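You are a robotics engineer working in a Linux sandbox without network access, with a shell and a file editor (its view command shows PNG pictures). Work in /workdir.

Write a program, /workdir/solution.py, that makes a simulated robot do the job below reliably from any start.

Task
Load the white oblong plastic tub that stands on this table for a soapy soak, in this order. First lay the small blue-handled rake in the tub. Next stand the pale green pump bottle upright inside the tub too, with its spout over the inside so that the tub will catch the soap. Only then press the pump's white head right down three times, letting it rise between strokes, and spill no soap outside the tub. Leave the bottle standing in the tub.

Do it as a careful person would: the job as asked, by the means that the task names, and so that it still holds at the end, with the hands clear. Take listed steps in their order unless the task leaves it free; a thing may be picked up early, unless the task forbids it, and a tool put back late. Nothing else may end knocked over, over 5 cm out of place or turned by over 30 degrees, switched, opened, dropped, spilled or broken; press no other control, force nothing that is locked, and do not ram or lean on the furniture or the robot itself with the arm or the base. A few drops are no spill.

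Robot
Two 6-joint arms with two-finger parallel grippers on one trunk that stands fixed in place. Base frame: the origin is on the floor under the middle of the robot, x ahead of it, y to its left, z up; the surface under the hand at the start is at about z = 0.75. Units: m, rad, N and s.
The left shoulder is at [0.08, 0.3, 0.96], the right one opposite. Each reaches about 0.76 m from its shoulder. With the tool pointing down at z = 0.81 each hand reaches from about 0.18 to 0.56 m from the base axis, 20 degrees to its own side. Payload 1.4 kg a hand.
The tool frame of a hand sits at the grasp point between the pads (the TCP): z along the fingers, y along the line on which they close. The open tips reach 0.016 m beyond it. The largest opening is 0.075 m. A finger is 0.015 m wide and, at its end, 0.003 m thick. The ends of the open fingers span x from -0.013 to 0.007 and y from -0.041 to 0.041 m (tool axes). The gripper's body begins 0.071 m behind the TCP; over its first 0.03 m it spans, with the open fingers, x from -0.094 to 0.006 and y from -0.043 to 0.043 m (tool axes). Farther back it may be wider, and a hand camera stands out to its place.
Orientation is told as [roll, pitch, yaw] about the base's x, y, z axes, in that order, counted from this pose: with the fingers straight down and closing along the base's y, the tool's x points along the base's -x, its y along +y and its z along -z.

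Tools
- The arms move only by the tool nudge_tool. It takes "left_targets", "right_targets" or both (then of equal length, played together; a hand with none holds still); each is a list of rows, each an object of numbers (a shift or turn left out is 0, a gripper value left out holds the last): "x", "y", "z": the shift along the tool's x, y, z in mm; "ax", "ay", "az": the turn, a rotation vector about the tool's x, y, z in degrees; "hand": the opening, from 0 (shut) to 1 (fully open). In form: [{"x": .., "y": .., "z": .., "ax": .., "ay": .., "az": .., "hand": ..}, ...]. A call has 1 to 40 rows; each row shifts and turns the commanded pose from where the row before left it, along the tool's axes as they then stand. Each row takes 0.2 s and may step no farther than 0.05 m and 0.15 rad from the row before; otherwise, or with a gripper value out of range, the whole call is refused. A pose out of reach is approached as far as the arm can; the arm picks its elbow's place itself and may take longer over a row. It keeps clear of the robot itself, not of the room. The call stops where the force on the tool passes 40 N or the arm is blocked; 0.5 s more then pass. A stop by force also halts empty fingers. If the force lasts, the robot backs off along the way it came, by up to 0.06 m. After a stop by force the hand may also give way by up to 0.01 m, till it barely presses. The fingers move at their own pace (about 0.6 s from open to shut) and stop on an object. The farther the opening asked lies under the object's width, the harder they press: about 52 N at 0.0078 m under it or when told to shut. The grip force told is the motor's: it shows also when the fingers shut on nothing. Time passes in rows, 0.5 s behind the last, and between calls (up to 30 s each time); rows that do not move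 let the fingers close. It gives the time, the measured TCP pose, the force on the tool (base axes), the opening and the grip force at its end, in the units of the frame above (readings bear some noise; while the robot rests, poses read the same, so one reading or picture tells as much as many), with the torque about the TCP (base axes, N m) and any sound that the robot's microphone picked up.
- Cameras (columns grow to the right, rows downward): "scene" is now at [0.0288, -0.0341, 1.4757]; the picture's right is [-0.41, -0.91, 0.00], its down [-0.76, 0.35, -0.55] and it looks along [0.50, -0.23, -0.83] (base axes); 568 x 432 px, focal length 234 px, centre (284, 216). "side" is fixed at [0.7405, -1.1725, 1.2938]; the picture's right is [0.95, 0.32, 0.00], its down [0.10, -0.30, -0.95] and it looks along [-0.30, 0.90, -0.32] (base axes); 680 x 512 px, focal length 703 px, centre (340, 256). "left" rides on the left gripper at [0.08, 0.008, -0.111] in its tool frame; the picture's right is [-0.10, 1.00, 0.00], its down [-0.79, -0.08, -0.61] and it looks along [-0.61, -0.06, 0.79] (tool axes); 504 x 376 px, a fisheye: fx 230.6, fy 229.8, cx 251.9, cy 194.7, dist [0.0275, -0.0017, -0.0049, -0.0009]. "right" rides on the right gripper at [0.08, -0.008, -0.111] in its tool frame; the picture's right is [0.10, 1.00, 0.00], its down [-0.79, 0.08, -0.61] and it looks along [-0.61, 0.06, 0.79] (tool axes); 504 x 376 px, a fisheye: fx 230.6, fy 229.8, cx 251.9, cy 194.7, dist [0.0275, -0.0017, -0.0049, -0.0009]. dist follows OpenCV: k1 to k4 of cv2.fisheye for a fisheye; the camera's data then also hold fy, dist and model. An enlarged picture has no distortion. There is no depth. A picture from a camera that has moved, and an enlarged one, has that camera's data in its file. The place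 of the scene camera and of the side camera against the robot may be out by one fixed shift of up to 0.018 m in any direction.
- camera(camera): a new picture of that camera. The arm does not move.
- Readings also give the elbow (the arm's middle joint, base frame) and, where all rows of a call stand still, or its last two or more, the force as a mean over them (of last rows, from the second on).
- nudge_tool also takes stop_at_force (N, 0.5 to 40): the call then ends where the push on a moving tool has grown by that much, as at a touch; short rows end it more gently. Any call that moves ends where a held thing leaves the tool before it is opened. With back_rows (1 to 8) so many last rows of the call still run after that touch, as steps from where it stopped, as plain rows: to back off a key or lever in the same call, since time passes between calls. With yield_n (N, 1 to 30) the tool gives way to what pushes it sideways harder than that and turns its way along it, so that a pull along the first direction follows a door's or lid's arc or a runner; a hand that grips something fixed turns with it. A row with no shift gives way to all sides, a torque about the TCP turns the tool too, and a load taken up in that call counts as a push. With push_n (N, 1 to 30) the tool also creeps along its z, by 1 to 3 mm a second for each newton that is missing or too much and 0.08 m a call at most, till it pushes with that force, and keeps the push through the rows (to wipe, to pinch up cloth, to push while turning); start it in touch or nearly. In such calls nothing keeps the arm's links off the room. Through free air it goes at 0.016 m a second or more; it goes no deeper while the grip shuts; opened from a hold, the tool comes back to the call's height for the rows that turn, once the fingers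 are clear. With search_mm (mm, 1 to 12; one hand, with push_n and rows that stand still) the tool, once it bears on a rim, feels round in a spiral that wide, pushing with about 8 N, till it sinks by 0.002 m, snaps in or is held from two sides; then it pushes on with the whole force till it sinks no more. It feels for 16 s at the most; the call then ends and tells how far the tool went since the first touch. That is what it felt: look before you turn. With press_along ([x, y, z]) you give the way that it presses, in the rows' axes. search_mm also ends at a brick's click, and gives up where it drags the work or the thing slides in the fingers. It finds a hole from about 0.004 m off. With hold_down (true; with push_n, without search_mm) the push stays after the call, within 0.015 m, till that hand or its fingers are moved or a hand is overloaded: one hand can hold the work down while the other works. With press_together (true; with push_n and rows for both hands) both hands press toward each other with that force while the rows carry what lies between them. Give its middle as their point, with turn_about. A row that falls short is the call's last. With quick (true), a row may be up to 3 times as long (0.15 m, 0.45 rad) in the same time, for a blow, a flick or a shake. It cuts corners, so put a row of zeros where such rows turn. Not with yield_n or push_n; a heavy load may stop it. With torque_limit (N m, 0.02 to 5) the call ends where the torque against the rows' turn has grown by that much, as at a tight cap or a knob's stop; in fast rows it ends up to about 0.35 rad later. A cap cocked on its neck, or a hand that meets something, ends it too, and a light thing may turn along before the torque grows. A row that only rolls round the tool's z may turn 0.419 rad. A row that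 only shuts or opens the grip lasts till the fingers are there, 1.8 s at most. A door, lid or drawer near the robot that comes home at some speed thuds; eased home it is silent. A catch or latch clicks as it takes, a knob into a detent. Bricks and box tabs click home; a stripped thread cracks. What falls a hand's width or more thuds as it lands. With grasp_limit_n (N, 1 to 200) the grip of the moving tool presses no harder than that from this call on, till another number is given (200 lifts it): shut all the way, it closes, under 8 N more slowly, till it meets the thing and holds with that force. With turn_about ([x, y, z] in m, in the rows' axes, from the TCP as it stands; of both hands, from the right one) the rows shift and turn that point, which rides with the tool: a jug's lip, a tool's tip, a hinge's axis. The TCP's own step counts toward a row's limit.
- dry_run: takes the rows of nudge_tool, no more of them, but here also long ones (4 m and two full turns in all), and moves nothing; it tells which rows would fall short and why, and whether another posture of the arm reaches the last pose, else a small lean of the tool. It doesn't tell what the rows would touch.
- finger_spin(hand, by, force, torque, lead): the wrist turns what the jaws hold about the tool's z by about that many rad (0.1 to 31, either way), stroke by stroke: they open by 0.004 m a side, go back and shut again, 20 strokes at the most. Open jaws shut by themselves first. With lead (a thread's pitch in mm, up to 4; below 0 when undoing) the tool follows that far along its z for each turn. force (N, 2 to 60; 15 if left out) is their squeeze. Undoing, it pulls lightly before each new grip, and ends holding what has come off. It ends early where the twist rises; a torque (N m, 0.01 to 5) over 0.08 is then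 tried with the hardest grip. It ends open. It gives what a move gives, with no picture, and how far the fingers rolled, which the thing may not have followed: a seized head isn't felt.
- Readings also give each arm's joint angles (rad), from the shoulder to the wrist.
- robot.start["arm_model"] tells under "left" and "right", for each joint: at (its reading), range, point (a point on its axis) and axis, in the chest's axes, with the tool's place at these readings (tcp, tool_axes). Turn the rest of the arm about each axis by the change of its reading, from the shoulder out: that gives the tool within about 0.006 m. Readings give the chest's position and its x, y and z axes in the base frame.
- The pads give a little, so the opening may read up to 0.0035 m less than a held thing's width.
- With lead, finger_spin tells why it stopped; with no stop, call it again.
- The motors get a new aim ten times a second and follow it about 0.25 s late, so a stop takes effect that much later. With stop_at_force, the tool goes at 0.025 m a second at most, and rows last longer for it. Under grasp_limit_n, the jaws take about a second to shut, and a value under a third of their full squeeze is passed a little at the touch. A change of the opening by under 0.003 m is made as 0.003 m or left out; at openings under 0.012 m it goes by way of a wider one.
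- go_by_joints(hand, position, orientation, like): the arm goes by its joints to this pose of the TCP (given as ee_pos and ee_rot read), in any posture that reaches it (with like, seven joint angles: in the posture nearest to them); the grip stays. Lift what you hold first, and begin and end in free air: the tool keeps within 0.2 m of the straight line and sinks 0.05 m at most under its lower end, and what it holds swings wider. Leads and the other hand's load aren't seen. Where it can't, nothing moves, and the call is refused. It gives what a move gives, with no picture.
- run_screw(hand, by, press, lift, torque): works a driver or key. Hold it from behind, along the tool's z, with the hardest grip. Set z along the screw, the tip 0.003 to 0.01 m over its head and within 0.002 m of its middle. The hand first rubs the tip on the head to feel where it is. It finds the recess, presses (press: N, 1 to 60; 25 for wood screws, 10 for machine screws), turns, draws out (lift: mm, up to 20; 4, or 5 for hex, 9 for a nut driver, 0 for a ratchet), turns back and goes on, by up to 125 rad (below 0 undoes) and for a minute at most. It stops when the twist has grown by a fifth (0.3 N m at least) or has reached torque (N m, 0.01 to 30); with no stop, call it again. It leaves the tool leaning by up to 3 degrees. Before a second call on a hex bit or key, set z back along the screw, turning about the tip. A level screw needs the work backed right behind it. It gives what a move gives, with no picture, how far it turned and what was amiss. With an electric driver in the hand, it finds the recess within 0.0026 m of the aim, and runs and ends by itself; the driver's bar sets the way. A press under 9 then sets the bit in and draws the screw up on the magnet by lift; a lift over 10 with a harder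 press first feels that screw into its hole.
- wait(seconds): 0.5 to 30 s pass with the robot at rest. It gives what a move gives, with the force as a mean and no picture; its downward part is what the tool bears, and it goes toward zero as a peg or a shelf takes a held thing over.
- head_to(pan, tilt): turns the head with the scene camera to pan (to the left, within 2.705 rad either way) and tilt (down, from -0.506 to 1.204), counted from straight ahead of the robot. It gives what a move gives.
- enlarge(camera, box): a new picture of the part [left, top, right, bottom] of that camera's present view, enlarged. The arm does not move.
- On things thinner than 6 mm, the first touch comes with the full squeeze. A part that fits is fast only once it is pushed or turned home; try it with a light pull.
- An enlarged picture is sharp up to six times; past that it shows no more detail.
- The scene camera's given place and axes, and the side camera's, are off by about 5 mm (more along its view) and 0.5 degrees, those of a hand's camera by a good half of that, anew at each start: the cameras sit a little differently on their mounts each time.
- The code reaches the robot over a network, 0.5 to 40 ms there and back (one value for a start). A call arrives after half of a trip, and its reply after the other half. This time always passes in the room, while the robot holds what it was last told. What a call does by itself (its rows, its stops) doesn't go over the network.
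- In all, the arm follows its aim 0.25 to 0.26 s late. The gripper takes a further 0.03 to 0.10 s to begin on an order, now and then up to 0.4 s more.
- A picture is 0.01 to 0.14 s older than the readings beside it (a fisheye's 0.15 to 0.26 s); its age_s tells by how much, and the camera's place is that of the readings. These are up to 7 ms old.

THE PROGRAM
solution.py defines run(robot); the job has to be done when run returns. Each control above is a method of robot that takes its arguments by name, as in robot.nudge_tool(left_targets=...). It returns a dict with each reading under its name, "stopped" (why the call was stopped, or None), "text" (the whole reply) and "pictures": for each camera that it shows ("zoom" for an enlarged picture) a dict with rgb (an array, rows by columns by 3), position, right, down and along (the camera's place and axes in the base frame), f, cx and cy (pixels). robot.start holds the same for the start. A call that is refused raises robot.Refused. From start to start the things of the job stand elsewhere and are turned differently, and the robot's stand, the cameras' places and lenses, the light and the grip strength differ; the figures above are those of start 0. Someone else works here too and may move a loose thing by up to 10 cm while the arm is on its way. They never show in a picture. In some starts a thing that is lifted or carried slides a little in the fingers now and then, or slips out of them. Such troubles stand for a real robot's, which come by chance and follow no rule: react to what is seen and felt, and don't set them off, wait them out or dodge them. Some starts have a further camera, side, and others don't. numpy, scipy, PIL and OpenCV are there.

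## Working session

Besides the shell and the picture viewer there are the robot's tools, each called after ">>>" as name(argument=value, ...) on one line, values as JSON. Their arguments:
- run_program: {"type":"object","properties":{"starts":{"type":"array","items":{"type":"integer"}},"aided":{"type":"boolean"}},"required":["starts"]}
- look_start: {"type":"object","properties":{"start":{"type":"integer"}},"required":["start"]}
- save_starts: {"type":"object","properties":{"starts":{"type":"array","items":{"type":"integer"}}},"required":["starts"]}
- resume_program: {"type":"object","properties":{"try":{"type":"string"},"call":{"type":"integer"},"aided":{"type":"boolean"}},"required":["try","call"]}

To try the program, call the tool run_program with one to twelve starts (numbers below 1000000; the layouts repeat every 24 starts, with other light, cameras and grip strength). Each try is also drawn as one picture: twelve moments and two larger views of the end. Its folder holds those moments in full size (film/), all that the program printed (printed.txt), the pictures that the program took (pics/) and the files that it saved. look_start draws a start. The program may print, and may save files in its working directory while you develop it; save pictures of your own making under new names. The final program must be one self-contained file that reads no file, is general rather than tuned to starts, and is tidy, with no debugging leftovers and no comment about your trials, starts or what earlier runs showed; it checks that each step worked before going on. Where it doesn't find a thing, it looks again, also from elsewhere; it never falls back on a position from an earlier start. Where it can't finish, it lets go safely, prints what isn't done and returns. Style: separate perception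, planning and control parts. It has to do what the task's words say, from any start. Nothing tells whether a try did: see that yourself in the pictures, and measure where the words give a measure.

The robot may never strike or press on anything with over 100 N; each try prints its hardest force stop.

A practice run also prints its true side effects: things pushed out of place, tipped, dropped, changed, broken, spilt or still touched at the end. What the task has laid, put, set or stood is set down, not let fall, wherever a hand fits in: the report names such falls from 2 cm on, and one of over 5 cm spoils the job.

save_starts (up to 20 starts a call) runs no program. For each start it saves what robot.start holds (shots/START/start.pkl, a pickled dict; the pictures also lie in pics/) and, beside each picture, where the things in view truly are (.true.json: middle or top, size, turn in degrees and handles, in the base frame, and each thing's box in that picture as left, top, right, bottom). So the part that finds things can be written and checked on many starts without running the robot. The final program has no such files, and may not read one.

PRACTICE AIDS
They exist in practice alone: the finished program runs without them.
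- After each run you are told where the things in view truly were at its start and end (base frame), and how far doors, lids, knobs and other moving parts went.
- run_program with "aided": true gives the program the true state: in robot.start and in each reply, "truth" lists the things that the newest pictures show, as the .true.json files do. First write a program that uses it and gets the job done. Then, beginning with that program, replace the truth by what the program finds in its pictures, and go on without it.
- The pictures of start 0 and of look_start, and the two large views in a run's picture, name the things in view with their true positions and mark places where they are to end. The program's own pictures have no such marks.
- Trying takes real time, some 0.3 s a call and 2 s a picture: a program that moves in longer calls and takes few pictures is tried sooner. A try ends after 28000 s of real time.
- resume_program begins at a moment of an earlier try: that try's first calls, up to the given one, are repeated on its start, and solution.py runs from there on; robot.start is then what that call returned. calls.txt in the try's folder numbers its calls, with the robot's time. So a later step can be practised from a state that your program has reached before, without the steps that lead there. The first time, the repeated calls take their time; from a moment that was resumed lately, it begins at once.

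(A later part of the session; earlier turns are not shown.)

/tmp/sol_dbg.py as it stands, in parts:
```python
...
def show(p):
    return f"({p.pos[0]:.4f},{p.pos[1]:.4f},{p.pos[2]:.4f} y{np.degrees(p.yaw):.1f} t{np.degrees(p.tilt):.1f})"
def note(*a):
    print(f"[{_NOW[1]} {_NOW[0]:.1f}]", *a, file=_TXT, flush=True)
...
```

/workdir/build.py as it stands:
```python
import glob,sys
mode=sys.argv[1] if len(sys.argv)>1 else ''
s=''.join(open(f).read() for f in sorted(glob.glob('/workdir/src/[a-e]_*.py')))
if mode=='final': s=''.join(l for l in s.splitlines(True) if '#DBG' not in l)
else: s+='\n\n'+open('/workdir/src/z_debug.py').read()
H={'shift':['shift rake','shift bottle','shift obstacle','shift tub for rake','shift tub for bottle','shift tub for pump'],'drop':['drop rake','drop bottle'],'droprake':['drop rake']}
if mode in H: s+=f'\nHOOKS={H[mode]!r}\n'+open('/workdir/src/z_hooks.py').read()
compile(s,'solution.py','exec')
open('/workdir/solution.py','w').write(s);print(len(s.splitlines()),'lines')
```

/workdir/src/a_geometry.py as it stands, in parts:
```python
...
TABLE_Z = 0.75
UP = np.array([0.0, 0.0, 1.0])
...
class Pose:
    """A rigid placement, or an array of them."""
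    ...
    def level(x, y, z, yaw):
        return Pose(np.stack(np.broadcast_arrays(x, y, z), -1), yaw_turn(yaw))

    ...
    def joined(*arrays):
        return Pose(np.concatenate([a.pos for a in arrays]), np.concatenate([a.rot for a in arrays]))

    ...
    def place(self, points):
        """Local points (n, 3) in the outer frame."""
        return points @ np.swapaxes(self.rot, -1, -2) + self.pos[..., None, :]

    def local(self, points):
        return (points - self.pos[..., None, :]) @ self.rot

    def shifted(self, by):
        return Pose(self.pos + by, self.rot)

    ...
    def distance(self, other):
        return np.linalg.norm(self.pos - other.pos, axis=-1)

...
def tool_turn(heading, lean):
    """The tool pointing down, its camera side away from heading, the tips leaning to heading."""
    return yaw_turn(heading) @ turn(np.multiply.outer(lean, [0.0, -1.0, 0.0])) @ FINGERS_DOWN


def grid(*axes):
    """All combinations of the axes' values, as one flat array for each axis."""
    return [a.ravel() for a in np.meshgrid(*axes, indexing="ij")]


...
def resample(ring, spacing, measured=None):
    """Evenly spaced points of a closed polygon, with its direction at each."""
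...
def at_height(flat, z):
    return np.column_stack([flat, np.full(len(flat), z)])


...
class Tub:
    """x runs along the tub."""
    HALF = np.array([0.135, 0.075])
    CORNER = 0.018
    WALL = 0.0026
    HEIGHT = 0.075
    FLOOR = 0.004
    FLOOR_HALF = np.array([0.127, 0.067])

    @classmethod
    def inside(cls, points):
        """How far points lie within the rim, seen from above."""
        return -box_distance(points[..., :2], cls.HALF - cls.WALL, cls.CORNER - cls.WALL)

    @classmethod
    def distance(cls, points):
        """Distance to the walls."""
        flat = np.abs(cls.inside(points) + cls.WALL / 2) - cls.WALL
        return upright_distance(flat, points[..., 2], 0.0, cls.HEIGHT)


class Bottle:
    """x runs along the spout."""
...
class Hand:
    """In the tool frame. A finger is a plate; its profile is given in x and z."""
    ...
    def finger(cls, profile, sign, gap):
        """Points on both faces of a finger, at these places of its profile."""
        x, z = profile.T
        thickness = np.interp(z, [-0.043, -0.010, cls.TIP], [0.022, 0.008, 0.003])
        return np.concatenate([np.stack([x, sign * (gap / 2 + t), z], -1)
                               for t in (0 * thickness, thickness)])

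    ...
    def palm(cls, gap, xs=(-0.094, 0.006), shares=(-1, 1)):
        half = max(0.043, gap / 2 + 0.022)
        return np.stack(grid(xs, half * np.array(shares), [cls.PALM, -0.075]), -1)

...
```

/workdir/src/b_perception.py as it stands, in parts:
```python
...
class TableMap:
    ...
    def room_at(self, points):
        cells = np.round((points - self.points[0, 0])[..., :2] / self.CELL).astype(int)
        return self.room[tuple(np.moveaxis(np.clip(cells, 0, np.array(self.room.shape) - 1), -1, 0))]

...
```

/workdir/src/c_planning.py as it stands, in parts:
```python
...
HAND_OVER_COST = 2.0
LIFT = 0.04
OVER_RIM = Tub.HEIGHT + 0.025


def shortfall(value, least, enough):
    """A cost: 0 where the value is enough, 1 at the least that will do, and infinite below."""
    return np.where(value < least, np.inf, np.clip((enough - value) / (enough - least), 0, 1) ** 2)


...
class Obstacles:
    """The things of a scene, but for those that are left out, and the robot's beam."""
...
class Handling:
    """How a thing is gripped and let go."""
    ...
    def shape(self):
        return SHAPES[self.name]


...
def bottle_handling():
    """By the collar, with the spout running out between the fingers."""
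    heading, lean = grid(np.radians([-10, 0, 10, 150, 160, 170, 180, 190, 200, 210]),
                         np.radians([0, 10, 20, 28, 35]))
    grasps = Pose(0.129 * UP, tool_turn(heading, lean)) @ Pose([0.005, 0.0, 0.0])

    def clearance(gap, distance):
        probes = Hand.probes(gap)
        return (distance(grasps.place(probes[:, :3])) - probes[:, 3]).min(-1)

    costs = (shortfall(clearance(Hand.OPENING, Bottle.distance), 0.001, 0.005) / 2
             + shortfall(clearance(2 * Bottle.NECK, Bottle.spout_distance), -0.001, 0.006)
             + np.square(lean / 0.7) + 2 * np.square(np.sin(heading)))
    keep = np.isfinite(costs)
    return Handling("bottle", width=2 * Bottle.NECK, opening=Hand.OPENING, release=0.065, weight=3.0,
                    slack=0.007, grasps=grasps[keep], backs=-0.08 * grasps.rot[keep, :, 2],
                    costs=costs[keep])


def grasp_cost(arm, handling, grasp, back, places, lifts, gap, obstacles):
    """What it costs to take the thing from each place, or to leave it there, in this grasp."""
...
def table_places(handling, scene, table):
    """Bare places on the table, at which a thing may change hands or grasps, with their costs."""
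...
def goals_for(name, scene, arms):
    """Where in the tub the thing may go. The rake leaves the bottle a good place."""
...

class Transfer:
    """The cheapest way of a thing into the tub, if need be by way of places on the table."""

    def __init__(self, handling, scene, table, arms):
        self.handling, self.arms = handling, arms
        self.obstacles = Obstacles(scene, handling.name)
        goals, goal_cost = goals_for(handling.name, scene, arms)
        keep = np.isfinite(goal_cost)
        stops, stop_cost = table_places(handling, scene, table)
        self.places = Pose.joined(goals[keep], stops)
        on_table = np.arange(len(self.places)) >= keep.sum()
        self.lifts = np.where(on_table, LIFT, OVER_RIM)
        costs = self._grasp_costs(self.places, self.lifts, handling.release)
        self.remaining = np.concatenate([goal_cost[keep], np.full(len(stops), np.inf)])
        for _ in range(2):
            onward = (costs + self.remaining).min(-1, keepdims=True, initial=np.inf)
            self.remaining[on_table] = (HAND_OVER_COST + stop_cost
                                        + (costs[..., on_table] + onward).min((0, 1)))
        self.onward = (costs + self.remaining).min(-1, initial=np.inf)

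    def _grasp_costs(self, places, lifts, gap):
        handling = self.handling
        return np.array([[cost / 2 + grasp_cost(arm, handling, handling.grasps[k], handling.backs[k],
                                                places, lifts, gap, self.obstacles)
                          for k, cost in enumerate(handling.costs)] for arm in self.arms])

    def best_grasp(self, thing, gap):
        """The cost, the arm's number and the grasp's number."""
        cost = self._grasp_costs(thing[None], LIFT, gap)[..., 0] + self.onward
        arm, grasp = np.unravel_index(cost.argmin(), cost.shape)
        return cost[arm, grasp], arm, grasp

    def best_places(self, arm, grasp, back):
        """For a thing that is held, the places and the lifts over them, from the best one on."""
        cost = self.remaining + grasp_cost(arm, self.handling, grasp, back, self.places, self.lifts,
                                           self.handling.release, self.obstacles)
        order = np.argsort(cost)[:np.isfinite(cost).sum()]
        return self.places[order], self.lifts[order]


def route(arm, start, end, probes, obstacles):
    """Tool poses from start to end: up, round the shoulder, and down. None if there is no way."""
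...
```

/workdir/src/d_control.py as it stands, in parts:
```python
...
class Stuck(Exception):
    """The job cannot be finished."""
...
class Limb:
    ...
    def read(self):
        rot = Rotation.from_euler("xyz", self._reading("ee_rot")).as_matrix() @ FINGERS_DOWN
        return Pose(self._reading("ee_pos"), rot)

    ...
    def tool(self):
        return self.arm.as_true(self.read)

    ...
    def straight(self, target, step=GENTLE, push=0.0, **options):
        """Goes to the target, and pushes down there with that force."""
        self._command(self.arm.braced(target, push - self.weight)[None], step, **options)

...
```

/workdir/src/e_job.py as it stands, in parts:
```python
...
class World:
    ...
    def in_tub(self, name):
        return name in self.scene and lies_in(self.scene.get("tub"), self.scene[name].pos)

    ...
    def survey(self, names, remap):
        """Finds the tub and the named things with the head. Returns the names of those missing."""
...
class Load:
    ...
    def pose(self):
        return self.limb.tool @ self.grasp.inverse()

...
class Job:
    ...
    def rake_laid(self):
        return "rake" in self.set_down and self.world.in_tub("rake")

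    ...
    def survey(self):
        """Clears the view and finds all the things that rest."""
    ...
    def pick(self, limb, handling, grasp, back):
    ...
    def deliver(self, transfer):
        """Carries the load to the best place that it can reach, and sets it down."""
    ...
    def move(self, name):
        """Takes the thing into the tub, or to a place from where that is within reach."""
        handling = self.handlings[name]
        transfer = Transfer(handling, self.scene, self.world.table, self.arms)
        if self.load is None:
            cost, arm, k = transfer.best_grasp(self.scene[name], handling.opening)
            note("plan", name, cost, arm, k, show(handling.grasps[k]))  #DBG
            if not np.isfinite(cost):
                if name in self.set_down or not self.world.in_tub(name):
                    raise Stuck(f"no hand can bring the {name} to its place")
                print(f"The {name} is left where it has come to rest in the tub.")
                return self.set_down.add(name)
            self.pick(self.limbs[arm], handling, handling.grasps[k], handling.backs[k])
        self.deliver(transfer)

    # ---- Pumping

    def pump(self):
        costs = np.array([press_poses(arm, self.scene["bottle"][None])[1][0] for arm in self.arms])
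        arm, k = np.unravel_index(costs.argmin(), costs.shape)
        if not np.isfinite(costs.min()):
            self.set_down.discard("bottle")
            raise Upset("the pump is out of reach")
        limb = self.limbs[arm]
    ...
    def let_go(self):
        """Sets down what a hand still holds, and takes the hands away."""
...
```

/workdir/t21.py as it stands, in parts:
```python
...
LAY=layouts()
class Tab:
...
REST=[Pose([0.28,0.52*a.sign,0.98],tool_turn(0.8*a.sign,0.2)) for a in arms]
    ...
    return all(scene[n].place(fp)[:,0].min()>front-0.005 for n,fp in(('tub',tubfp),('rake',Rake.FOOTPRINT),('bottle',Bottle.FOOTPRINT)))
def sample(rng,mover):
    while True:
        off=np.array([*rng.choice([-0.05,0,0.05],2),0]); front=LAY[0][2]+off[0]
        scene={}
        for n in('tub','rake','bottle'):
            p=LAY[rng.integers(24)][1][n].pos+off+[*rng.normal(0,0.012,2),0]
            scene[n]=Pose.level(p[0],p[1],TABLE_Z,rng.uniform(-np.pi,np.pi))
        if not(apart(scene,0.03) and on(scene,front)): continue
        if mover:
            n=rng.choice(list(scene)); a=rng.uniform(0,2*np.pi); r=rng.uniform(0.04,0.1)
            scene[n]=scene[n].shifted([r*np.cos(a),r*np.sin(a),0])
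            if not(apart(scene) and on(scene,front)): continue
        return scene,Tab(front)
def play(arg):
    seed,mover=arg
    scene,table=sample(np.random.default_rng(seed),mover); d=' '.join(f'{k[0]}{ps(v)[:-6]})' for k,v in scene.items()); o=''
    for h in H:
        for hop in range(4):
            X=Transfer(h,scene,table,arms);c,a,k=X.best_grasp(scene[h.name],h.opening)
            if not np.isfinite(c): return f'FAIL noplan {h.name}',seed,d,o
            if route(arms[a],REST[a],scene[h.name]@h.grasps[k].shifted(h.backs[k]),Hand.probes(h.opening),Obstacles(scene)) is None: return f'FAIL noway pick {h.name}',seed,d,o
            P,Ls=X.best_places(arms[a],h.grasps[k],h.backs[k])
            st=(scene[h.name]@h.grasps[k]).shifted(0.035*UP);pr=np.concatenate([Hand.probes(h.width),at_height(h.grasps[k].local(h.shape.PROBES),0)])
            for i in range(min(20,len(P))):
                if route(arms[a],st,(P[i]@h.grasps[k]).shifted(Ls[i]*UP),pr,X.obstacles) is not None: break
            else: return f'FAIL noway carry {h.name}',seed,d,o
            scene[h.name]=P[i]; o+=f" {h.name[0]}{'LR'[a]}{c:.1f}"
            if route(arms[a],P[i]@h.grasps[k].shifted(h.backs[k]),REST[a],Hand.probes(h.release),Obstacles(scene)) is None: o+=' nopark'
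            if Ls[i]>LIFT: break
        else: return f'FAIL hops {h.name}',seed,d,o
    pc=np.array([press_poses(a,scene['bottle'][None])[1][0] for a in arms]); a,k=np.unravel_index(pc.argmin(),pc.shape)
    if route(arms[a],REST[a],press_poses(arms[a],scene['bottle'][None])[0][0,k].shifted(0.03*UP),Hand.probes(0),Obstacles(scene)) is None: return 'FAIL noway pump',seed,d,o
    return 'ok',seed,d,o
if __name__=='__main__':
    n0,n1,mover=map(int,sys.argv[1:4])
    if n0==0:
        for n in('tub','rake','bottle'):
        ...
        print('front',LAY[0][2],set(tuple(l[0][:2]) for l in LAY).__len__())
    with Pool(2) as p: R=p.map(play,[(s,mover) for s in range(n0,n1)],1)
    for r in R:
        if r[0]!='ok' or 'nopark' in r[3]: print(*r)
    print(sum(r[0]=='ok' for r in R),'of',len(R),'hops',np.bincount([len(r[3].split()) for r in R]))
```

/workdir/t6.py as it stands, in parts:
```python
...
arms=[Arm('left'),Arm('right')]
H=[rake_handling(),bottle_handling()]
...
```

```bash
cd /workdir && cp -r src src_run022 && python - <<'E'
p='src/a_geometry.py'; s=open(p).read()
s=s.replace('''    @classmethod
    def probes(cls, gap):
        """Balls that cover the hand''','''    @classmethod
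    def surface(cls, gap):
        """Close-set points all over the fingers and the palm."""
        middle = cls.BLADE.mean(0)
        blades = [middle + share * (cls.BLADE - middle) for share in np.linspace(0.2, 1, 5)]
        profile = np.concatenate([resample(outline, 0.003)[0] for outline in (*blades, cls.TAIL)])
        return np.concatenate([cls.finger(profile, -1, gap), cls.finger(profile, 1, gap),
                               cls.palm(gap, np.linspace(-0.094, 0.006, 21), np.linspace(-1, 1, 25))])

    @classmethod
    def probes(cls, gap):
        """Balls that cover the hand''')
open(p,'w').write(s)

p='src/c_planning.py'; s=open(p).read()
old=s[s.index('    heading, lean = grid(np.radians([-10, 0, 10, 150'):s.index('    keep = np.isfinite(costs)\n    return Handling("bottle"')]
s=s.replace(old,'''    heading, lean = grid(np.radians([*range(-40, 41, 10), *range(150, 211, 10)]),
                         np.radians([0, 10, 20, 28, 35, 42, 50]))
    grasps = Pose(0.129 * UP, tool_turn(heading, lean)) @ Pose([0.005, 0.0, 0.0])

    def clearance(gap, distance):
        return distance(grasps.place(Hand.surface(gap))).min(-1)

    costs = (shortfall(clearance(Hand.OPENING, Bottle.distance), 0.001, 0.005) / 2
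             + shortfall(clearance(2 * Bottle.NECK, Bottle.spout_distance), 0.0005, 0.006)
             + np.square(lean / 0.7) + 2 * np.square(np.sin(heading)))
    costs += 3 * HAND_OVER_COST * (lean > 0.65)  # The hand's camera then sees little of the table.
''')
s=s.replace('''OVER_RIM = Tub.HEIGHT + 0.025
''','''OVER_RIM = Tub.HEIGHT + 0.025
ELBOW_ROOM = 0.16  # The bottle may be in the hand's way within this distance of the rake.
''')
old=s[s.index('class Transfer:'):s.index('    def best_places(self')]
new='''class Transfer:
    """The cheapest way of a thing into the tub, if need be by way of places on the table."""

    def __init__(self, handling, scene, table, arms):
        self.handling, self.scene, self.arms = handling, scene, arms
        self.obstacles = Obstacles(scene, handling.name)
        goals, goal_cost = goals_for(handling.name, scene, arms)
        keep = np.isfinite(goal_cost)
        stops, stop_cost = table_places(handling, scene, table)
        self.places = Pose.joined(goals[keep], stops)
        self.on_table = np.arange(len(self.places)) >= keep.sum()
        self.lifts = np.where(self.on_table, LIFT, OVER_RIM)
        self.costs = self._grasp_costs(self.places, self.lifts, handling.release)
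        self.remaining = np.concatenate([goal_cost[keep], np.full(len(stops), np.inf)])
        for _ in range(2):
            regrasp = (self.costs[..., self.on_table] + self._onward()[..., None]).min((0, 1))
            self.remaining[self.on_table] = HAND_OVER_COST + stop_cost + regrasp

    def _grasp_costs(self, places, lifts, gap):
        handling = self.handling
        return np.array([[cost / 2 + grasp_cost(arm, handling, handling.grasps[k], handling.backs[k],
                                                places, lifts, gap, self.obstacles)
                          for k, cost in enumerate(handling.costs)] for arm in self.arms])

    def _onward(self):
        """For each arm and grasp, the cost from the thing in the hand to the thing in the tub."""
        return (self.costs + self.remaining).min(-1, initial=np.inf)

    def make_room(self, pose):
        """Lets the thing go only to places on the table that are well away from this pose."""
        self.remaining += 2 * shortfall(self.places.distance(pose), ELBOW_ROOM + 0.01, 0.24)
        self.remaining[~self.on_table] = np.inf

    def best_grasp(self, tools):
        """The numbers of the arm and the grasp that cost least of those with a way to them, or None."""
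        handling, thing = self.handling, self.scene[self.handling.name]
        cost = self._grasp_costs(thing[None], LIFT, handling.opening)[..., 0] + self._onward()
        for index in np.argsort(cost, axis=None)[:np.isfinite(cost).sum()]:
            arm, k = np.unravel_index(index, cost.shape)
            if route(self.arms[arm], tools[arm], thing @ handling.grasps[k].shifted(handling.backs[k]),
                     Hand.probes(handling.opening), Obstacles(self.scene)) is not None:
                note("plan", handling.name, cost[arm, k], arm, k, show(handling.grasps[k]))  #DBG
                return arm, k
        return None

'''
s=s.replace(old,new)
open(p,'w').write(s)

p='src/e_job.py'; s=open(p).read()
old=s[s.index('        if self.load is None:\n            cost, arm, k = transfer.best_grasp'):s.index('    # ---- Pumping')]
new='''        if name == "bottle" and not self.rake_laid():
            transfer.make_room(self.scene["rake"])
        if self.load is None:
            choice = transfer.best_grasp([limb.tool for limb in self.limbs])
            if choice is None:
                return self.cannot_grasp(name)
            arm, k = choice
            self.pick(self.limbs[arm], handling, handling.grasps[k], handling.backs[k])
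        self.deliver(transfer)

    def cannot_grasp(self, name):
        if self.world.in_tub(name) and name not in self.set_down:
            print(f"The {name} is left where it has come to rest in the tub.")
            self.set_down.add(name)
        elif name == "rake" and self.scene["rake"].distance(self.scene["bottle"]) < ELBOW_ROOM:
            print("The bottle is in the way of the rake, and is moved aside first.")
            self.move("bottle")
        else:
            raise Stuck(f"no hand can bring the {name} to its place")

'''
s=s.replace(old,new)
open(p,'w').write(s)

s=open('t21.py').read()
old=s[s.index('    for h in H:\n'):s.index('    pc=np.array')]
new='''    laid=False
    for rnd in range(9):
        def mv(h):
            nonlocal o,laid
            X=Transfer(h,scene,table,arms)
            if h.name=='bottle' and not laid: X.make_room(scene['rake']); o+=' ROOM'
            ch=X.best_grasp(REST)
            if ch is None:
                if h.name=='rake' and scene['rake'].distance(scene['bottle'])<ELBOW_ROOM: return mv(H[1])
                return f'FAIL noplan {h.name}'
            a,k=ch
            P,Ls=X.best_places(arms[a],h.grasps[k],h.backs[k])
            st=(scene[h.name]@h.grasps[k]).shifted(0.035*UP);pr=np.concatenate([Hand.probes(h.width),at_height(h.grasps[k].local(h.shape.PROBES),0)])
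            for i in range(min(20,len(P))):
                if route(arms[a],st,(P[i]@h.grasps[k]).shifted(Ls[i]*UP),pr,X.obstacles) is not None: break
            else: return f'FAIL noway carry {h.name}'
            r=h.grasps.rot[k]; scene[h.name]=P[i]; o+=f" {h.name[0]}{'LR'[a]}{np.degrees(np.arctan2(-r[0,1],r[1,1])):.0f}/{np.degrees(np.arccos(min(1,-r[2,2]))):.0f}"
            if route(arms[a],P[i]@h.grasps[k].shifted(h.backs[k]),REST[a],Hand.probes(h.release),Obstacles(scene)) is None: o+=' nopark'
            if Ls[i]>LIFT:
                if h.name=='bottle': return 'done'
                laid=True
        r=mv(H[int(laid)])
        if r=='done': break
        if r: return r,seed,d,o
    else: return 'FAIL hops',seed,d,o
'''
s=s.replace(old,new)
s=s.replace('''    n0,n1,mover=map(int,sys.argv[1:4])
    if n0==0:''','''    mover=int(sys.argv[1]); seeds=eval(sys.argv[2])
    if 0:''').replace('for s in range(n0,n1)]','for s in seeds]').replace("if r[0]!='ok' or 'nopark' in r[3]","if r[0]!='ok' or len(seeds)<25 or any(k in r[3] for k in('nopark','ROOM','/42','/50'))")
s=s.replace('''def sample(rng,mover):
''','''def sample(rng,mover):
''').replace("scene,table=sample(np.random.default_rng(seed),mover);","scene,table=sample(np.random.default_rng(seed),mover) if mover<2 else ({k:v.shifted(LAY[seed][0]) for k,v in LAY[seed][1].items()},Tab(LAY[seed][2]+LAY[seed][0][0]));")
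open('t21.py','w').write(s)
E
python - <<'E'
from t6 import *
g=H[1].grasps;print(len(g),[(round(np.degrees(np.arctan2(-r[0,1],r[1,1]))),round(np.degrees(np.arccos(min(1,-r[2,2])))),round(float(c),1)) for r,c in zip(g.rot,H[1].costs) if np.arctan2(-r[0,1],r[1,1])>-0.01])
E
time OMP_NUM_THREADS=1 timeout 570 python t21.py 0 '[20,49,57,70,73,74]'
```

```text
64 [(0, 0, 0.0), (0, 10, 0.1), (0, 20, 0.2), (0, 28, 0.5), (0, 35, 0.8), (0, 42, 7.1), (0, 50, 7.6), (10, 0, 0.8), (10, 10, 0.1), (10, 20, 0.3), (10, 28, 0.5), (10, 35, 0.8), (10, 42, 7.2), (10, 50, 7.6), (20, 20, 1.3), (20, 28, 1.0), (20, 35, 1.1), (20, 42, 7.3), (20, 50, 7.8), (30, 42, 8.0), (30, 50, 8.1), (40, 50, 9.0), (150, 0, 0.7), (150, 10, 1.4), (160, 0, 0.2), (160, 10, 0.3), (160, 20, 0.8), (160, 28, 1.6), (170, 0, 0.1), (170, 10, 0.1), (170, 20, 0.3), (170, 28, 0.5), (170, 35, 1.8), (180, 0, 0.0), (180, 10, 0.1), (180, 20, 0.2), (180, 28, 0.5), (180, 35, 1.8)]
ok 20 t(0.4998,-0.2242,0.7500 y-32.7) r(0.4738,0.1655,0.7500 y175.1) b(0.5642,-0.0017,0.7500 y-82.6)  rL180/0 rR-0/10 bL10/50
ok 49 t(0.4363,-0.2006,0.7500 y64.9) r(0.3734,0.1694,0.7500 y-160.2) b(0.3717,0.0662,0.7500 y95.7)  ROOM bL180/10 rR180/30 bR-0/10
ok 57 t(0.5070,-0.2267,0.7500 y144.0) r(0.4046,0.0619,0.7500 y-154.8) b(0.5595,0.0729,0.7500 y-108.8)  rR180/20 bL20/50
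ok 70 t(0.4559,-0.1933,0.7500 y86.5) r(0.3634,0.1263,0.7500 y-179.0) b(0.4410,0.0653,0.7500 y-56.0)  ROOM bL-0/20 rR180/20 bR-10/20
ok 73 t(0.3720,-0.1376,0.7500 y133.8) r(0.2533,0.2060,0.7500 y-37.0) b(0.3892,0.1392,0.7500 y176.6)  ROOM bL180/10 rL-0/10 rR-0/10 bR-170/20
ok 74 t(0.4268,-0.1297,0.7500 y23.3) r(0.3217,0.1127,0.7500 y89.4) b(0.4001,0.1347,0.7500 y166.3)  ROOM bL180/10 rR-0/10 bR-0/10
6 of 6 hops [0 0 1 1 3 1]
real	0m30.609s
user	0m56.602s
sys	0m0.852s
```

```bash
cd /workdir && (OMP_NUM_THREADS=1 python t21.py 0 'range(100,260)' > /tmp/mc0.txt 2>&1; OMP_NUM_THREADS=1 python t21.py 1 'range(300,420)' > /tmp/mc1.txt 2>&1) > /dev/null 2>&1 &
cd /workdir; cat src/z_hooks.py
```

```text
# test hooks (development only)
_RNG = [None]; _DONE = set()
def _chance(key, p):
    if key in _DONE: return False
    _DONE.add(key)
    return key in HOOKS and _RNG[0].random() < p
def _shift(job, name):
    scene = job.scene; known = scene[name]
    for _ in range(200):
        a, r = _RNG[0].uniform(0, 2 * np.pi), _RNG[0].uniform(0.04, 0.1)
        new = Pose.level(known.pos[0] + r * np.cos(a), known.pos[1] + r * np.sin(a), known.pos[2], known.yaw + _RNG[0].uniform(-0.5, 0.5))
        pts = at_height(rounded_outline(Tub.HALF, 0.02, 0.01)[0], 0.01) if name == "tub" else SHAPES[name].PROBES
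        inside = [n for n in ("rake", "bottle") if job.world.in_tub(n)] if name == "tub" else []
        ok = Obstacles(scene, name, *inside).clearance(new[None], at_height(pts, 0))[0] > 0.03
        ok &= new.place(pts)[:, 0].min() > 0.27 and new.pos[0] < 0.54 and abs(new.pos[1]) < 0.32
        ok &= name == "tub" or not lies_in(scene["tub"], new.pos)
        if ok:
            note("HOOK shift", name, show(known), "->", show(new))
            if name == "tub": job.world._put_tub(new)
            else: scene[name] = new
            return
_init, _move, _deliver, _pump, _follow = Job.__init__, Job.move, Job.deliver, Job.pump, Job.follow
def __init__(self, robot):
    _RNG[0] = np.random.default_rng(int(np.sum(robot.start["pictures"]["scene"]["rgb"].astype(int))))
    _init(self, robot)
def move(self, name):
    if self.load is None:
        if _chance("shift " + name, 0.6): _shift(self, name)
        elif name == "rake" and _chance("shift obstacle", 0.6): _shift(self, "bottle")
        elif _chance("shift tub for " + name, 0.35): _shift(self, "tub")
    _move(self, name)
def pump(self):
    if _chance("shift tub for pump", 0.3): _shift(self, "tub")
    _pump(self)
def follow(self, limb, way):
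    if self.loaded(limb) and len(way) > 6 and _chance("drop " + self.load.name, 0.8):
        k = int(_RNG[0].uniform(0.2, 1.0) * len(way))
        _follow(self, limb, way[:max(k, 2)])
        note("HOOK drop", self.load.name, show(self.load.pose))
        limb.set_gap(0.05); limb.set_gap(0.0)
        raise Upset("dropped")
    _follow(self, limb, way)
Job.__init__, Job.move, Job.pump, Job.follow = __init__, move, pump, follow
```

```bash
cd /workdir && cat > src/z_setup.py <<'E'


# test set-up (development only): the robot first puts the bottle at an awkward place
_run, _table_places = run, table_places
class _Proxy:
    def __init__(self, robot, start): self._robot, self.start = robot, start
    def __getattr__(self, k): return getattr(self._robot, k)
def _awkward(job):
    scene, rng = job.scene, np.random.default_rng(int(job.scene["tub"].pos[0] * 1e7))
    n = 500
    if scene["bottle"].pos[0] > 0.478 and scene["rake"].distance(scene["bottle"]) > 0.155 and job.world.table.room_at(np.array([0.285, 0.2, 0])) < 0.001:
        P = Pose.level(rng.uniform(0.57, 0.595, n), rng.uniform(-0.03, 0.06, n), TABLE_Z, rng.choice([-1, 1], n) * rng.uniform(1.2, 1.9, n))
        ok = np.ones(n, bool)
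    else:
        a, r = rng.uniform(0, 2 * np.pi, n), rng.uniform(0.06, 0.11, n)
        P = Pose.level(scene["rake"].pos[0] + r * np.cos(a), scene["rake"].pos[1] + r * np.sin(a), TABLE_Z, rng.uniform(-np.pi, np.pi, n))
        ok = job.world.table.room_at(P.place(Bottle.FOOTPRINT) - [0, 0, 0]).min(-1) > 0.004
        h = job.handlings["rake"]
        for i in np.flatnonzero(ok):
            o = Obstacles({**scene, "bottle": P[i]}, "rake")
            ok[i] = not any(np.isfinite(grasp_cost(arm, h, h.grasps[k], h.backs[k], scene["rake"][None], LIFT, h.opening, o))[0] for arm in job.arms for k in range(len(h.costs)))
    ok &= Obstacles(scene, "bottle").clearance(P, at_height(Bottle.PROBES, 0)) > 0.012
    note("HOOK candidates", ok.sum())
    return P[ok], rng.uniform(0, 3, ok.sum())
def run(robot):
    global table_places
    job = Job(robot)
    for limb in job.limbs: limb.straight(limb.tool.shifted(0.09 * UP), limb.BRISK)
    try:
        job.survey()
        places, cost = _awkward(job)
        table_places = lambda *a: (places, cost)
        handling = job.handlings["bottle"]
        t = Transfer(handling, job.scene, job.world.table, job.arms)
        table_places = _table_places
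        t.remaining = np.concatenate([np.full((~t.on_table).sum(), np.inf), cost])
        arm, k = t.best_grasp([limb.tool for limb in job.limbs])
        job.pick(job.limbs[arm], handling, handling.grasps[k], handling.backs[k])
        job.deliver(t)
    except Exception as e:
        table_places = _table_places
        note("HOOK set-up failed", repr(e))
    job.let_go()
    note("HOOK set-up done", {k: show(v) for k, v in job.scene.items()})
    _run(_Proxy(robot, job.rig.readings))
E
python - <<'E'
s=open('/workdir/build.py').read()
s=s.replace("compile(s,","if mode=='setup': s+=open('/workdir/src/z_setup.py').read()\ncompile(s,")
open('/workdir/build.py','w').write(s)
E
python build.py setup
```

```text
2011 lines
```

>>> run_program(starts=[0,7,8,2,9,12,16,20], aided=true)

```text
start 0: the program ran to its end; ended at 190 s after 151 calls; force stops 0; side effects: none; picture: runs/023_start0/film.png
truly, at the start (base frame, m): brush-cleaning rake middle [0.431, 0.147, 0.757], turned 34.0 degrees; soaking tub top [0.48, -0.223, 0.753], turned -36.0 degrees; refill pump bottle middle [0.492, -0.005, 0.813], turned -69.0 degrees; refill bottle's pump middle [0.482, -0.009, 0.909], slid to -0.0 (shut 0.0, open 0.013); soaking tub middle [0.48, -0.223, 0.787], turned -36.0 degrees; sponge middle [0.65, 0.35, 0.766]; top left table drawer middle [0.506, 0.386, 0.619], slid to 0.0 (shut 0.0, open 0.344); old toothbrush middle [0.66, 0.115, 0.758], turned -10.0 degrees; top right table drawer middle [0.506, -0.494, 0.619], slid to 0.0 (shut 0.0, open 0.344); lilac hairbrush middle [0.706, 0.26, 0.764], turned 3.0 degrees; centre table drawer middle [0.506, -0.055, 0.618], slid to 0.0 (shut 0.0, open 0.344); hair dryer plug middle [0.678, 0.575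, 0.791], turned -90.0 degrees; plastic cup middle [0.805, 0.35, 0.8], turned -90.0 degrees; mint hairbrush middle [0.776, -0.398, 0.764], turned 6.0 degrees; flat hair tangle middle [0.817, -0.395, 0.782]
truly, at the end (base frame, m): brush-cleaning rake middle [0.52, -0.247, 0.761], turned -25.0 degrees; refill pump bottle middle [0.431, -0.171, 0.817], turned 17.0 degrees; refill bottle's pump middle [0.435, -0.182, 0.913], slid to -0.0 (shut 0.0, open 0.013); soaking tub middle [0.48, -0.223, 0.787], turned -36.0 degrees; top right table drawer middle [0.506, -0.494, 0.619], slid to 0.0 (shut 0.0, open 0.344); hair dryer plug middle [0.678, 0.575, 0.791], turned -90.0 degrees; top left table drawer middle [0.506, 0.386, 0.619], slid to 0.0 (shut 0.0, open 0.344)
truly, parts that move: refill bottle's pump slides from 0 (shut) to 13 (open) mm: -0 at the start, -0 to 13 on the way, -0 at the end; top left table drawer slides from 0 (shut) to 344 (open) mm: 0 at the start, 0 to 0 on the way, 0 at the end; top right table drawer slides from 0 (shut) to 344 (open) mm: 0 at the start, 0 to 0 on the way, 0 at the end; centre table drawer slides from 0 (shut) to 344 (open) mm: 0 at the start, 0 to 0 on the way, 0 at the end; middle left table drawer slides from 0 (shut) to 344 (open) mm: 0 at the start, 0 to 0 on the way, 0 at the end; middle right table drawer slides from 0 (shut) to 344 (open) mm: 0 at the start, 0 to 0 on the way, 0 at the end
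Done: rake and bottle are in the tub, and the pump was pressed three times.

start 7: the program ran to its end; ended at 277 s after 222 calls; force stops 0; side effects: none; picture: runs/023_start7/film.png
truly, at the start (base frame, m): brush-cleaning rake middle [0.402, 0.214, 0.757], turned -49.0 degrees; soaking tub top [0.495, -0.188, 0.753], turned 7.0 degrees; refill pump bottle middle [0.485, 0.032, 0.813], turned -150.0 degrees; refill bottle's pump middle [0.479, 0.042, 0.909], slid to -0.0 (shut 0.0, open 0.013); soaking tub middle [0.495, -0.188, 0.787], turned 7.0 degrees; sponge middle [0.65, 0.4, 0.766]; old toothbrush middle [0.66, 0.165, 0.758], turned -10.0 degrees; top left table drawer middle [0.506, 0.436, 0.619], slid to 0.0 (shut 0.0, open 0.344); top right table drawer middle [0.506, -0.444, 0.619], slid to 0.0 (shut 0.0, open 0.344); lilac hairbrush middle [0.706, 0.31, 0.764], turned 3.0 degrees; centre table drawer middle [0.506, -0.005, 0.618], slid to 0.0 (shut 0.0, open 0.344); mint hairbrush middle [0.776, -0.348, 0.764], turned 6.0 degrees; plastic cup middle [0.805, 0.4, 0.8], turned -90.0 degrees; flat hair tangle middle [0.817, -0.345, 0.782]; hair dryer plug middle [0.678, 0.625, 0.791], turned -90.0 degrees; pink hairbrush middle [0.779, -0.468, 0.764], turned -5.0 degrees
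truly, at the end (base frame, m): brush-cleaning rake middle [0.539, -0.184, 0.761], turned 8.0 degrees; soaking tub top [0.495, -0.188, 0.753], turned 8.0 degrees; refill pump bottle middle [0.431, -0.196, 0.817], turned 97.0 degrees; refill bottle's pump middle [0.442, -0.194, 0.913], slid to -0.0 (shut 0.0, open 0.013); top right table drawer middle [0.506, -0.444, 0.619], slid to 0.0 (shut 0.0, open 0.344); top left table drawer middle [0.506, 0.436, 0.619], slid to 0.0 (shut 0.0, open 0.344)
truly, parts that move: refill bottle's pump slides from 0 (shut) to 13 (open) mm: -0 at the start, -0 to 13 on the way, -0 at the end; top left table drawer slides from 0 (shut) to 344 (open) mm: 0 at the start, 0 to 0 on the way, 0 at the end; top right table drawer slides from 0 (shut) to 344 (open) mm: 0 at the start, 0 to 0 on the way, 0 at the end; centre table drawer slides from 0 (shut) to 344 (open) mm: 0 at the start, 0 to 0 on the way, 0 at the end; middle left table drawer slides from 0 (shut) to 344 (open) mm: 0 at the start, 0 to 0 on the way, 0 at the end; table cupboard door turns from 0 (shut) to 105 (open) degrees: 0 at the start, 0 to 0 on the way, 0 at the end; middle right table drawer slides from 0 (shut) to 344 (open) mm: 0 at the start, 0 to 0 on the way, 0 at the end
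Done: rake and bottle are in the tub, and the pump was pressed three times.

start 8: the program ran to its end; ended at 316 s after 238 calls; force stops 0; side effects: none; picture: runs/023_start8/film.png
truly, at the start (base frame, m): brush-cleaning rake middle [0.376, 0.04, 0.757], turned -173.0 degrees; soaking tub top [0.518, -0.177, 0.753], turned 160.0 degrees; refill pump bottle middle [0.54, 0.05, 0.813], turned -60.0 degrees; refill bottle's pump middle [0.53, 0.045, 0.909], slid to -0.0 (shut 0.0, open 0.013); soaking tub middle [0.518, -0.177, 0.787], turned 160.0 degrees; sponge middle [0.65, 0.4, 0.766]; old toothbrush middle [0.66, 0.165, 0.758], turned -10.0 degrees; top left table drawer middle [0.506, 0.436, 0.619], slid to 0.0 (shut 0.0, open 0.344); top right table drawer middle [0.506, -0.444, 0.619], slid to 0.0 (shut 0.0, open 0.344); lilac hairbrush middle [0.706, 0.31, 0.764], turned 3.0 degrees; centre table drawer middle [0.506, -0.005, 0.618], slid to 0.0 (shut 0.0, open 0.344); mint hairbrush middle [0.776, -0.348, 0.764], turned 6.0 degrees; plastic cup middle [0.805, 0.4, 0.8], turned -90.0 degrees; flat hair tangle middle [0.817, -0.345, 0.782]; hair dryer plug middle [0.678, 0.625, 0.791], turned -90.0 degrees; pink hairbrush middle [0.779, -0.468, 0.764], turned -5.0 degrees
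truly, at the end (base frame, m): brush-cleaning rake middle [0.537, -0.186, 0.761], turned 161.0 degrees; soaking tub top [0.517, -0.179, 0.753], turned 161.0 degrees; refill pump bottle middle [0.432, -0.163, 0.817], turned 71.0 degrees; refill bottle's pump middle [0.442, -0.167, 0.913], slid to -0.0 (shut 0.0, open 0.013); top left table drawer middle [0.506, 0.436, 0.619], slid to 0.0 (shut 0.0, open 0.344); top right table drawer middle [0.506, -0.444, 0.619], slid to 0.0 (shut 0.0, open 0.344); sponge middle [0.65, 0.4, 0.766]
truly, parts that move: refill bottle's pump slides from 0 (shut) to 13 (open) mm: -0 at the start, -0 to 13 on the way, -0 at the end; top left table drawer slides from 0 (shut) to 344 (open) mm: 0 at the start, 0 to 0 on the way, 0 at the end; top right table drawer slides from 0 (shut) to 344 (open) mm: 0 at the start, 0 to 0 on the way, 0 at the end; centre table drawer slides from 0 (shut) to 344 (open) mm: 0 at the start, 0 to 0 on the way, 0 at the end; middle right table drawer slides from 0 (shut) to 344 (open) mm: 0 at the start, 0 to 0 on the way, 0 at the end
The bottle is in the way of the rake, and is moved aside first.
Looking again: the right arm was stopped: stopped in row 4 (right hand): the held thing left the tool; the commanded pose is now the measured one.
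Looking again: the bottle has slipped out of the fingers.
The bottle is in the way of the rake, and is moved aside first.
Done: rake and bottle are in the tub, and the pump was pressed three times.

start 2: the program ran to its end; ended at 411 s after 317 calls; force stops 0; side effects: none; picture: runs/023_start2/film.png
truly, at the start (base frame, m): brush-cleaning rake middle [0.421, 0.188, 0.757], turned -179.0 degrees; soaking tub top [0.466, -0.207, 0.753], turned -116.0 degrees; refill pump bottle middle [0.444, 0.052, 0.813], turned 166.0 degrees; refill bottle's pump middle [0.447, 0.063, 0.909], slid to -0.0 (shut 0.0, open 0.013); soaking tub middle [0.466, -0.207, 0.787], turned -116.0 degrees; sponge middle [0.6, 0.4, 0.766]; old toothbrush middle [0.61, 0.165, 0.758], turned -10.0 degrees; lilac hairbrush middle [0.656, 0.31, 0.764], turned 3.0 degrees; top left table drawer middle [0.456, 0.436, 0.619], slid to 0.0 (shut 0.0, open 0.344); top right table drawer middle [0.456, -0.444, 0.619], slid to 0.0 (shut 0.0, open 0.344); mint hairbrush middle [0.726, -0.348, 0.764], turned 6.0 degrees; plastic cup middle [0.755, 0.4, 0.8], turned -90.0 degrees; flat hair tangle middle [0.767, -0.345, 0.782]; centre table drawer middle [0.456, -0.005, 0.618], slid to 0.0 (shut 0.0, open 0.344); pink hairbrush middle [0.729, -0.468, 0.764], turned -5.0 degrees; hair dryer plug middle [0.628, 0.625, 0.791], turned -90.0 degrees
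truly, at the end (base frame, m): brush-cleaning rake middle [0.493, -0.174, 0.761], turned 52.0 degrees; soaking tub top [0.466, -0.207, 0.753], turned -116.0 degrees; refill pump bottle middle [0.436, -0.274, 0.817], turned 142.0 degrees; refill bottle's pump middle [0.443, -0.266, 0.913], slid to -0.0 (shut 0.0, open 0.013); top right table drawer middle [0.456, -0.444, 0.619], slid to 0.0 (shut 0.0, open 0.344); sponge middle [0.6, 0.4, 0.766]; top left table drawer middle [0.456, 0.436, 0.619], slid to 0.0 (shut 0.0, open 0.344); soaking tub middle [0.466, -0.207, 0.787], turned -116.0 degrees; hair dryer plug middle [0.628, 0.625, 0.791], turned -90.0 degrees
truly, parts that move: refill bottle's pump slides from 0 (shut) to 13 (open) mm: -0 at the start, -0 to 13 on the way, -0 at the end; top left table drawer slides from 0 (shut) to 344 (open) mm: 0 at the start, 0 to 0 on the way, 0 at the end; top right table drawer slides from 0 (shut) to 344 (open) mm: 0 at the start, 0 to 0 on the way, 0 at the end; centre table drawer slides from 0 (shut) to 344 (open) mm: 0 at the start, 0 to 0 on the way, 0 at the end; hair dryer switch slides from 0 (shut) to 24 (open) mm: -0 at the start, -0 to -0 on the way, -0 at the end; middle left table drawer slides from 0 (shut) to 344 (open) mm: 0 at the start, 0 to 0 on the way, 0 at the end; middle right table drawer slides from 0 (shut) to 344 (open) mm: 0 at the start, 0 to 0 on the way, 0 at the end
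The bottle is in the way of the rake, and is moved aside first.
Looking again: the bottle has slid in the fingers.
Done: rake and bottle are in the tub, and the pump was pressed three times.

start 9: the program ran to its end; ended at 72 s after 53 calls; force stops 0; side effects: none; picture: runs/023_start9/film.png
truly, at the start (base frame, m): brush-cleaning rake middle [0.313, 0.159, 0.757], turned -100.0 degrees; soaking tub top [0.406, -0.22, 0.753], turned -80.0 degrees; refill pump bottle middle [0.414, 0.067, 0.813], turned 53.0 degrees; refill bottle's pump middle [0.423, 0.06, 0.909], slid to -0.0 (shut 0.0, open 0.013); soaking tub middle [0.406, -0.22, 0.787], turned -80.0 degrees; sponge middle [0.55, 0.4, 0.766]; old toothbrush middle [0.56, 0.165, 0.758], turned -10.0 degrees; lilac hairbrush middle [0.606, 0.31, 0.764], turned 3.0 degrees; top left table drawer middle [0.406, 0.436, 0.619], slid to 0.0 (shut 0.0, open 0.344); top right table drawer middle [0.406, -0.444, 0.619], slid to 0.0 (shut 0.0, open 0.344); mint hairbrush middle [0.676, -0.348, 0.764], turned 6.0 degrees; plastic cup middle [0.705, 0.4, 0.8], turned -90.0 degrees; flat hair tangle middle [0.717, -0.345, 0.782]; pink hairbrush middle [0.679, -0.468, 0.764], turned -5.0 degrees; round hair tangle middle [0.756, -0.338, 0.782]; hair dryer plug middle [0.578, 0.625, 0.791], turned -90.0 degrees
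truly, at the end (base frame, m): brush-cleaning rake middle [0.313, 0.159, 0.757], turned -100.0 degrees; soaking tub top [0.406, -0.22, 0.753], turned -80.0 degrees; refill pump bottle middle [0.373, 0.202, 0.813], turned 79.0 degrees; refill bottle's pump middle [0.383, 0.2, 0.909], slid to -0.0 (shut 0.0, open 0.013); soaking tub middle [0.406, -0.22, 0.787], turned -80.0 degrees; top right table drawer middle [0.406, -0.444, 0.619], slid to 0.0 (shut 0.0, open 0.344); hair dryer plug middle [0.578, 0.625, 0.791], turned -90.0 degrees
truly, parts that move: refill bottle's pump slides from 0 (shut) to 13 (open) mm: -0 at the start, -0 to -0 on the way, -0 at the end; top left table drawer slides from 0 (shut) to 344 (open) mm: 0 at the start, 0 to 0 on the way, 0 at the end; top right table drawer slides from 0 (shut) to 344 (open) mm: 0 at the start, 0 to 0 on the way, 0 at the end; spray bottle trigger turns from 0 (shut) to 20 (open) degrees: -0 at the start, -0 to -0 on the way, -0 at the end; centre table drawer slides from 0 (shut) to 344 (open) mm: 0 at the start, 0 to 0 on the way, 0 at the end
Stopped: the left hand finds no way back. Not done: lay the rake in the tub; stand the bottle in the tub; press the pump (0 of 3 strokes made).

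start 12: the program ran to its end; ended at 274 s after 210 calls; force stops 0; side effects: none; picture: runs/023_start12/film.png
truly, at the start (base frame, m): brush-cleaning rake middle [0.328, 0.082, 0.757], turned 83.0 degrees; soaking tub top [0.418, -0.152, 0.753], turned -20.0 degrees; refill pump bottle middle [0.411, 0.166, 0.813], turned 5.0 degrees; refill bottle's pump middle [0.412, 0.155, 0.909], slid to -0.0 (shut 0.0, open 0.013); soaking tub middle [0.418, -0.152, 0.787], turned -20.0 degrees; sponge middle [0.55, 0.4, 0.766]; old toothbrush middle [0.56, 0.165, 0.758], turned -10.0 degrees; lilac hairbrush middle [0.606, 0.31, 0.764], turned 3.0 degrees; top left table drawer middle [0.406, 0.436, 0.619], slid to 0.0 (shut 0.0, open 0.344); top right table drawer middle [0.406, -0.444, 0.619], slid to 0.0 (shut 0.0, open 0.344); mint hairbrush middle [0.676, -0.348, 0.764], turned 6.0 degrees; plastic cup middle [0.705, 0.4, 0.8], turned -90.0 degrees; flat hair tangle middle [0.717, -0.345, 0.782]; pink hairbrush middle [0.679, -0.468, 0.764], turned -5.0 degrees; round hair tangle middle [0.756, -0.338, 0.782]; hair dryer plug middle [0.578, 0.625, 0.791], turned -90.0 degrees
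truly, at the end (base frame, m): brush-cleaning rake middle [0.461, -0.17, 0.761], turned -20.0 degrees; soaking tub top [0.418, -0.152, 0.753], turned -20.0 degrees; refill pump bottle middle [0.354, -0.129, 0.817], turned 59.0 degrees; refill bottle's pump middle [0.363, -0.134, 0.913], slid to -0.0 (shut 0.0, open 0.013); sponge middle [0.55, 0.4, 0.766]; hair dryer plug middle [0.578, 0.625, 0.791], turned -90.0 degrees; top right table drawer middle [0.406, -0.444, 0.619], slid to 0.0 (shut 0.0, open 0.344); top left table drawer middle [0.406, 0.436, 0.619], slid to 0.0 (shut 0.0, open 0.344); spray bottle trigger middle [0.703, 0.645, 0.975], turned to -0.0 degrees (shut 0.0, open 20.0); soaking tub middle [0.418, -0.152, 0.787], turned -20.0 degrees
truly, parts that move: refill bottle's pump slides from 0 (shut) to 13 (open) mm: -0 at the start, -0 to 13 on the way, -0 at the end; top left table drawer slides from 0 (shut) to 344 (open) mm: 0 at the start, 0 to 0 on the way, 0 at the end; top right table drawer slides from 0 (shut) to 344 (open) mm: 0 at the start, 0 to 0 on the way, 0 at the end; spray bottle trigger turns from 0 (shut) to 20 (open) degrees: -0 at the start, -0 to -0 on the way, -0 at the end; centre table drawer slides from 0 (shut) to 344 (open) mm: 0 at the start, 0 to 0 on the way, 0 at the end
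Done: rake and bottle are in the tub, and the pump was pressed three times.

start 16: the program ran to its end; ended at 340 s after 255 calls; force stops 0; side effects: none; picture: runs/023_start16/film.png
truly, at the start (base frame, m): brush-cleaning rake middle [0.325, 0.199, 0.757], turned -152.0 degrees; soaking tub top [0.434, -0.145, 0.753], turned 46.0 degrees; refill pump bottle middle [0.442, 0.087, 0.813], turned -155.0 degrees; refill bottle's pump middle [0.437, 0.097, 0.909], slid to -0.0 (shut 0.0, open 0.013); soaking tub middle [0.434, -0.145, 0.787], turned 46.0 degrees; sponge middle [0.6, 0.4, 0.766]; old toothbrush middle [0.61, 0.165, 0.758], turned -10.0 degrees; lilac hairbrush middle [0.656, 0.31, 0.764], turned 3.0 degrees; top left table drawer middle [0.456, 0.436, 0.619], slid to 0.0 (shut 0.0, open 0.344); top right table drawer middle [0.456, -0.444, 0.619], slid to 0.0 (shut 0.0, open 0.344); mint hairbrush middle [0.726, -0.348, 0.764], turned 6.0 degrees; plastic cup middle [0.755, 0.4, 0.8], turned -90.0 degrees; flat hair tangle middle [0.767, -0.345, 0.782]; centre table drawer middle [0.456, -0.005, 0.618], slid to 0.0 (shut 0.0, open 0.344); pink hairbrush middle [0.729, -0.468, 0.764], turned -5.0 degrees; hair dryer plug middle [0.628, 0.625, 0.791], turned -90.0 degrees
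truly, at the end (base frame, m): brush-cleaning rake middle [0.462, -0.106, 0.761], turned 57.0 degrees; soaking tub top [0.434, -0.145, 0.753], turned 46.0 degrees; refill pump bottle middle [0.384, -0.198, 0.817], turned 135.0 degrees; refill bottle's pump middle [0.392, -0.19, 0.913], slid to -0.0 (shut 0.0, open 0.013); top right table drawer middle [0.456, -0.444, 0.619], slid to 0.0 (shut 0.0, open 0.344); sponge middle [0.6, 0.4, 0.766]; top left table drawer middle [0.456, 0.436, 0.619], slid to 0.0 (shut 0.0, open 0.344); hair dryer plug middle [0.628, 0.625, 0.791], turned -90.0 degrees; soaking tub middle [0.434, -0.145, 0.787], turned 46.0 degrees
truly, parts that move: refill bottle's pump slides from 0 (shut) to 13 (open) mm: -0 at the start, -0 to 13 on the way, -0 at the end; top left table drawer slides from 0 (shut) to 344 (open) mm: 0 at the start, 0 to 0 on the way, 0 at the end; top right table drawer slides from 0 (shut) to 344 (open) mm: 0 at the start, 0 to 0 on the way, 0 at the end; centre table drawer slides from 0 (shut) to 344 (open) mm: 0 at the start, 0 to 0 on the way, 0 at the end; middle left table drawer slides from 0 (shut) to 344 (open) mm: 0 at the start, 0 to 0 on the way, 0 at the end
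The bottle is in the way of the rake, and is moved aside first.
Done: rake and bottle are in the tub, and the pump was pressed three times.

start 20: the program ran to its end; ended at 321 s after 253 calls; force stops 0; side effects: none; picture: runs/023_start20/film.png
truly, at the start (base frame, m): brush-cleaning rake middle [0.433, 0.248, 0.757], turned -18.0 degrees; soaking tub top [0.435, -0.117, 0.753], turned -158.0 degrees; refill pump bottle middle [0.402, 0.141, 0.813], turned -117.0 degrees; refill bottle's pump middle [0.392, 0.146, 0.909], slid to -0.0 (shut 0.0, open 0.013); soaking tub middle [0.435, -0.117, 0.787], turned -158.0 degrees; old toothbrush middle [0.61, 0.215, 0.758], turned -10.0 degrees; sponge middle [0.6, 0.45, 0.766]; top right table drawer middle [0.456, -0.394, 0.619], slid to 0.0 (shut 0.0, open 0.344); lilac hairbrush middle [0.656, 0.36, 0.764], turned 3.0 degrees; top left table drawer middle [0.456, 0.486, 0.619], slid to 0.0 (shut 0.0, open 0.344); mint hairbrush middle [0.726, -0.298, 0.764], turned 6.0 degrees; centre table drawer middle [0.456, 0.045, 0.618], slid to 0.0 (shut 0.0, open 0.344); flat hair tangle middle [0.767, -0.295, 0.782]; pink hairbrush middle [0.729, -0.418, 0.764], turned -5.0 degrees; plastic cup middle [0.755, 0.45, 0.8], turned -90.0 degrees; long hair tangle middle [0.774, -0.417, 0.782]
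truly, at the end (base frame, m): brush-cleaning rake middle [0.473, -0.098, 0.761], turned 35.0 degrees; soaking tub top [0.435, -0.117, 0.753], turned -158.0 degrees; refill pump bottle middle [0.37, -0.145, 0.817], turned 112.0 degrees; refill bottle's pump middle [0.38, -0.14, 0.913], slid to -0.0 (shut 0.0, open 0.013); sponge middle [0.6, 0.45, 0.766]; top left table drawer middle [0.456, 0.486, 0.619], slid to 0.0 (shut 0.0, open 0.344); top right table drawer middle [0.456, -0.394, 0.619], slid to 0.0 (shut 0.0, open 0.344); hair dryer plug middle [0.628, 0.675, 0.791], turned -90.0 degrees
truly, parts that move: refill bottle's pump slides from 0 (shut) to 13 (open) mm: -0 at the start, -0 to 13 on the way, -0 at the end; top right table drawer slides from 0 (shut) to 344 (open) mm: 0 at the start, 0 to 0 on the way, 0 at the end; top left table drawer slides from 0 (shut) to 344 (open) mm: 0 at the start, 0 to 0 on the way, 0 at the end; centre table drawer slides from 0 (shut) to 344 (open) mm: 0 at the start, 0 to 0 on the way, 0 at the end; hair dryer switch slides from 0 (shut) to 24 (open) mm: -0 at the start, -0 to -0 on the way, -0 at the end; middle left table drawer slides from 0 (shut) to 344 (open) mm: 0 at the start, 0 to 0 on the way, 0 at the end; middle right table drawer slides from 0 (shut) to 344 (open) mm: 0 at the start, 0 to 0 on the way, 0 at the end
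The bottle is in the way of the rake, and is moved aside first.
Done: rake and bottle are in the tub, and the pump was pressed three times.
```

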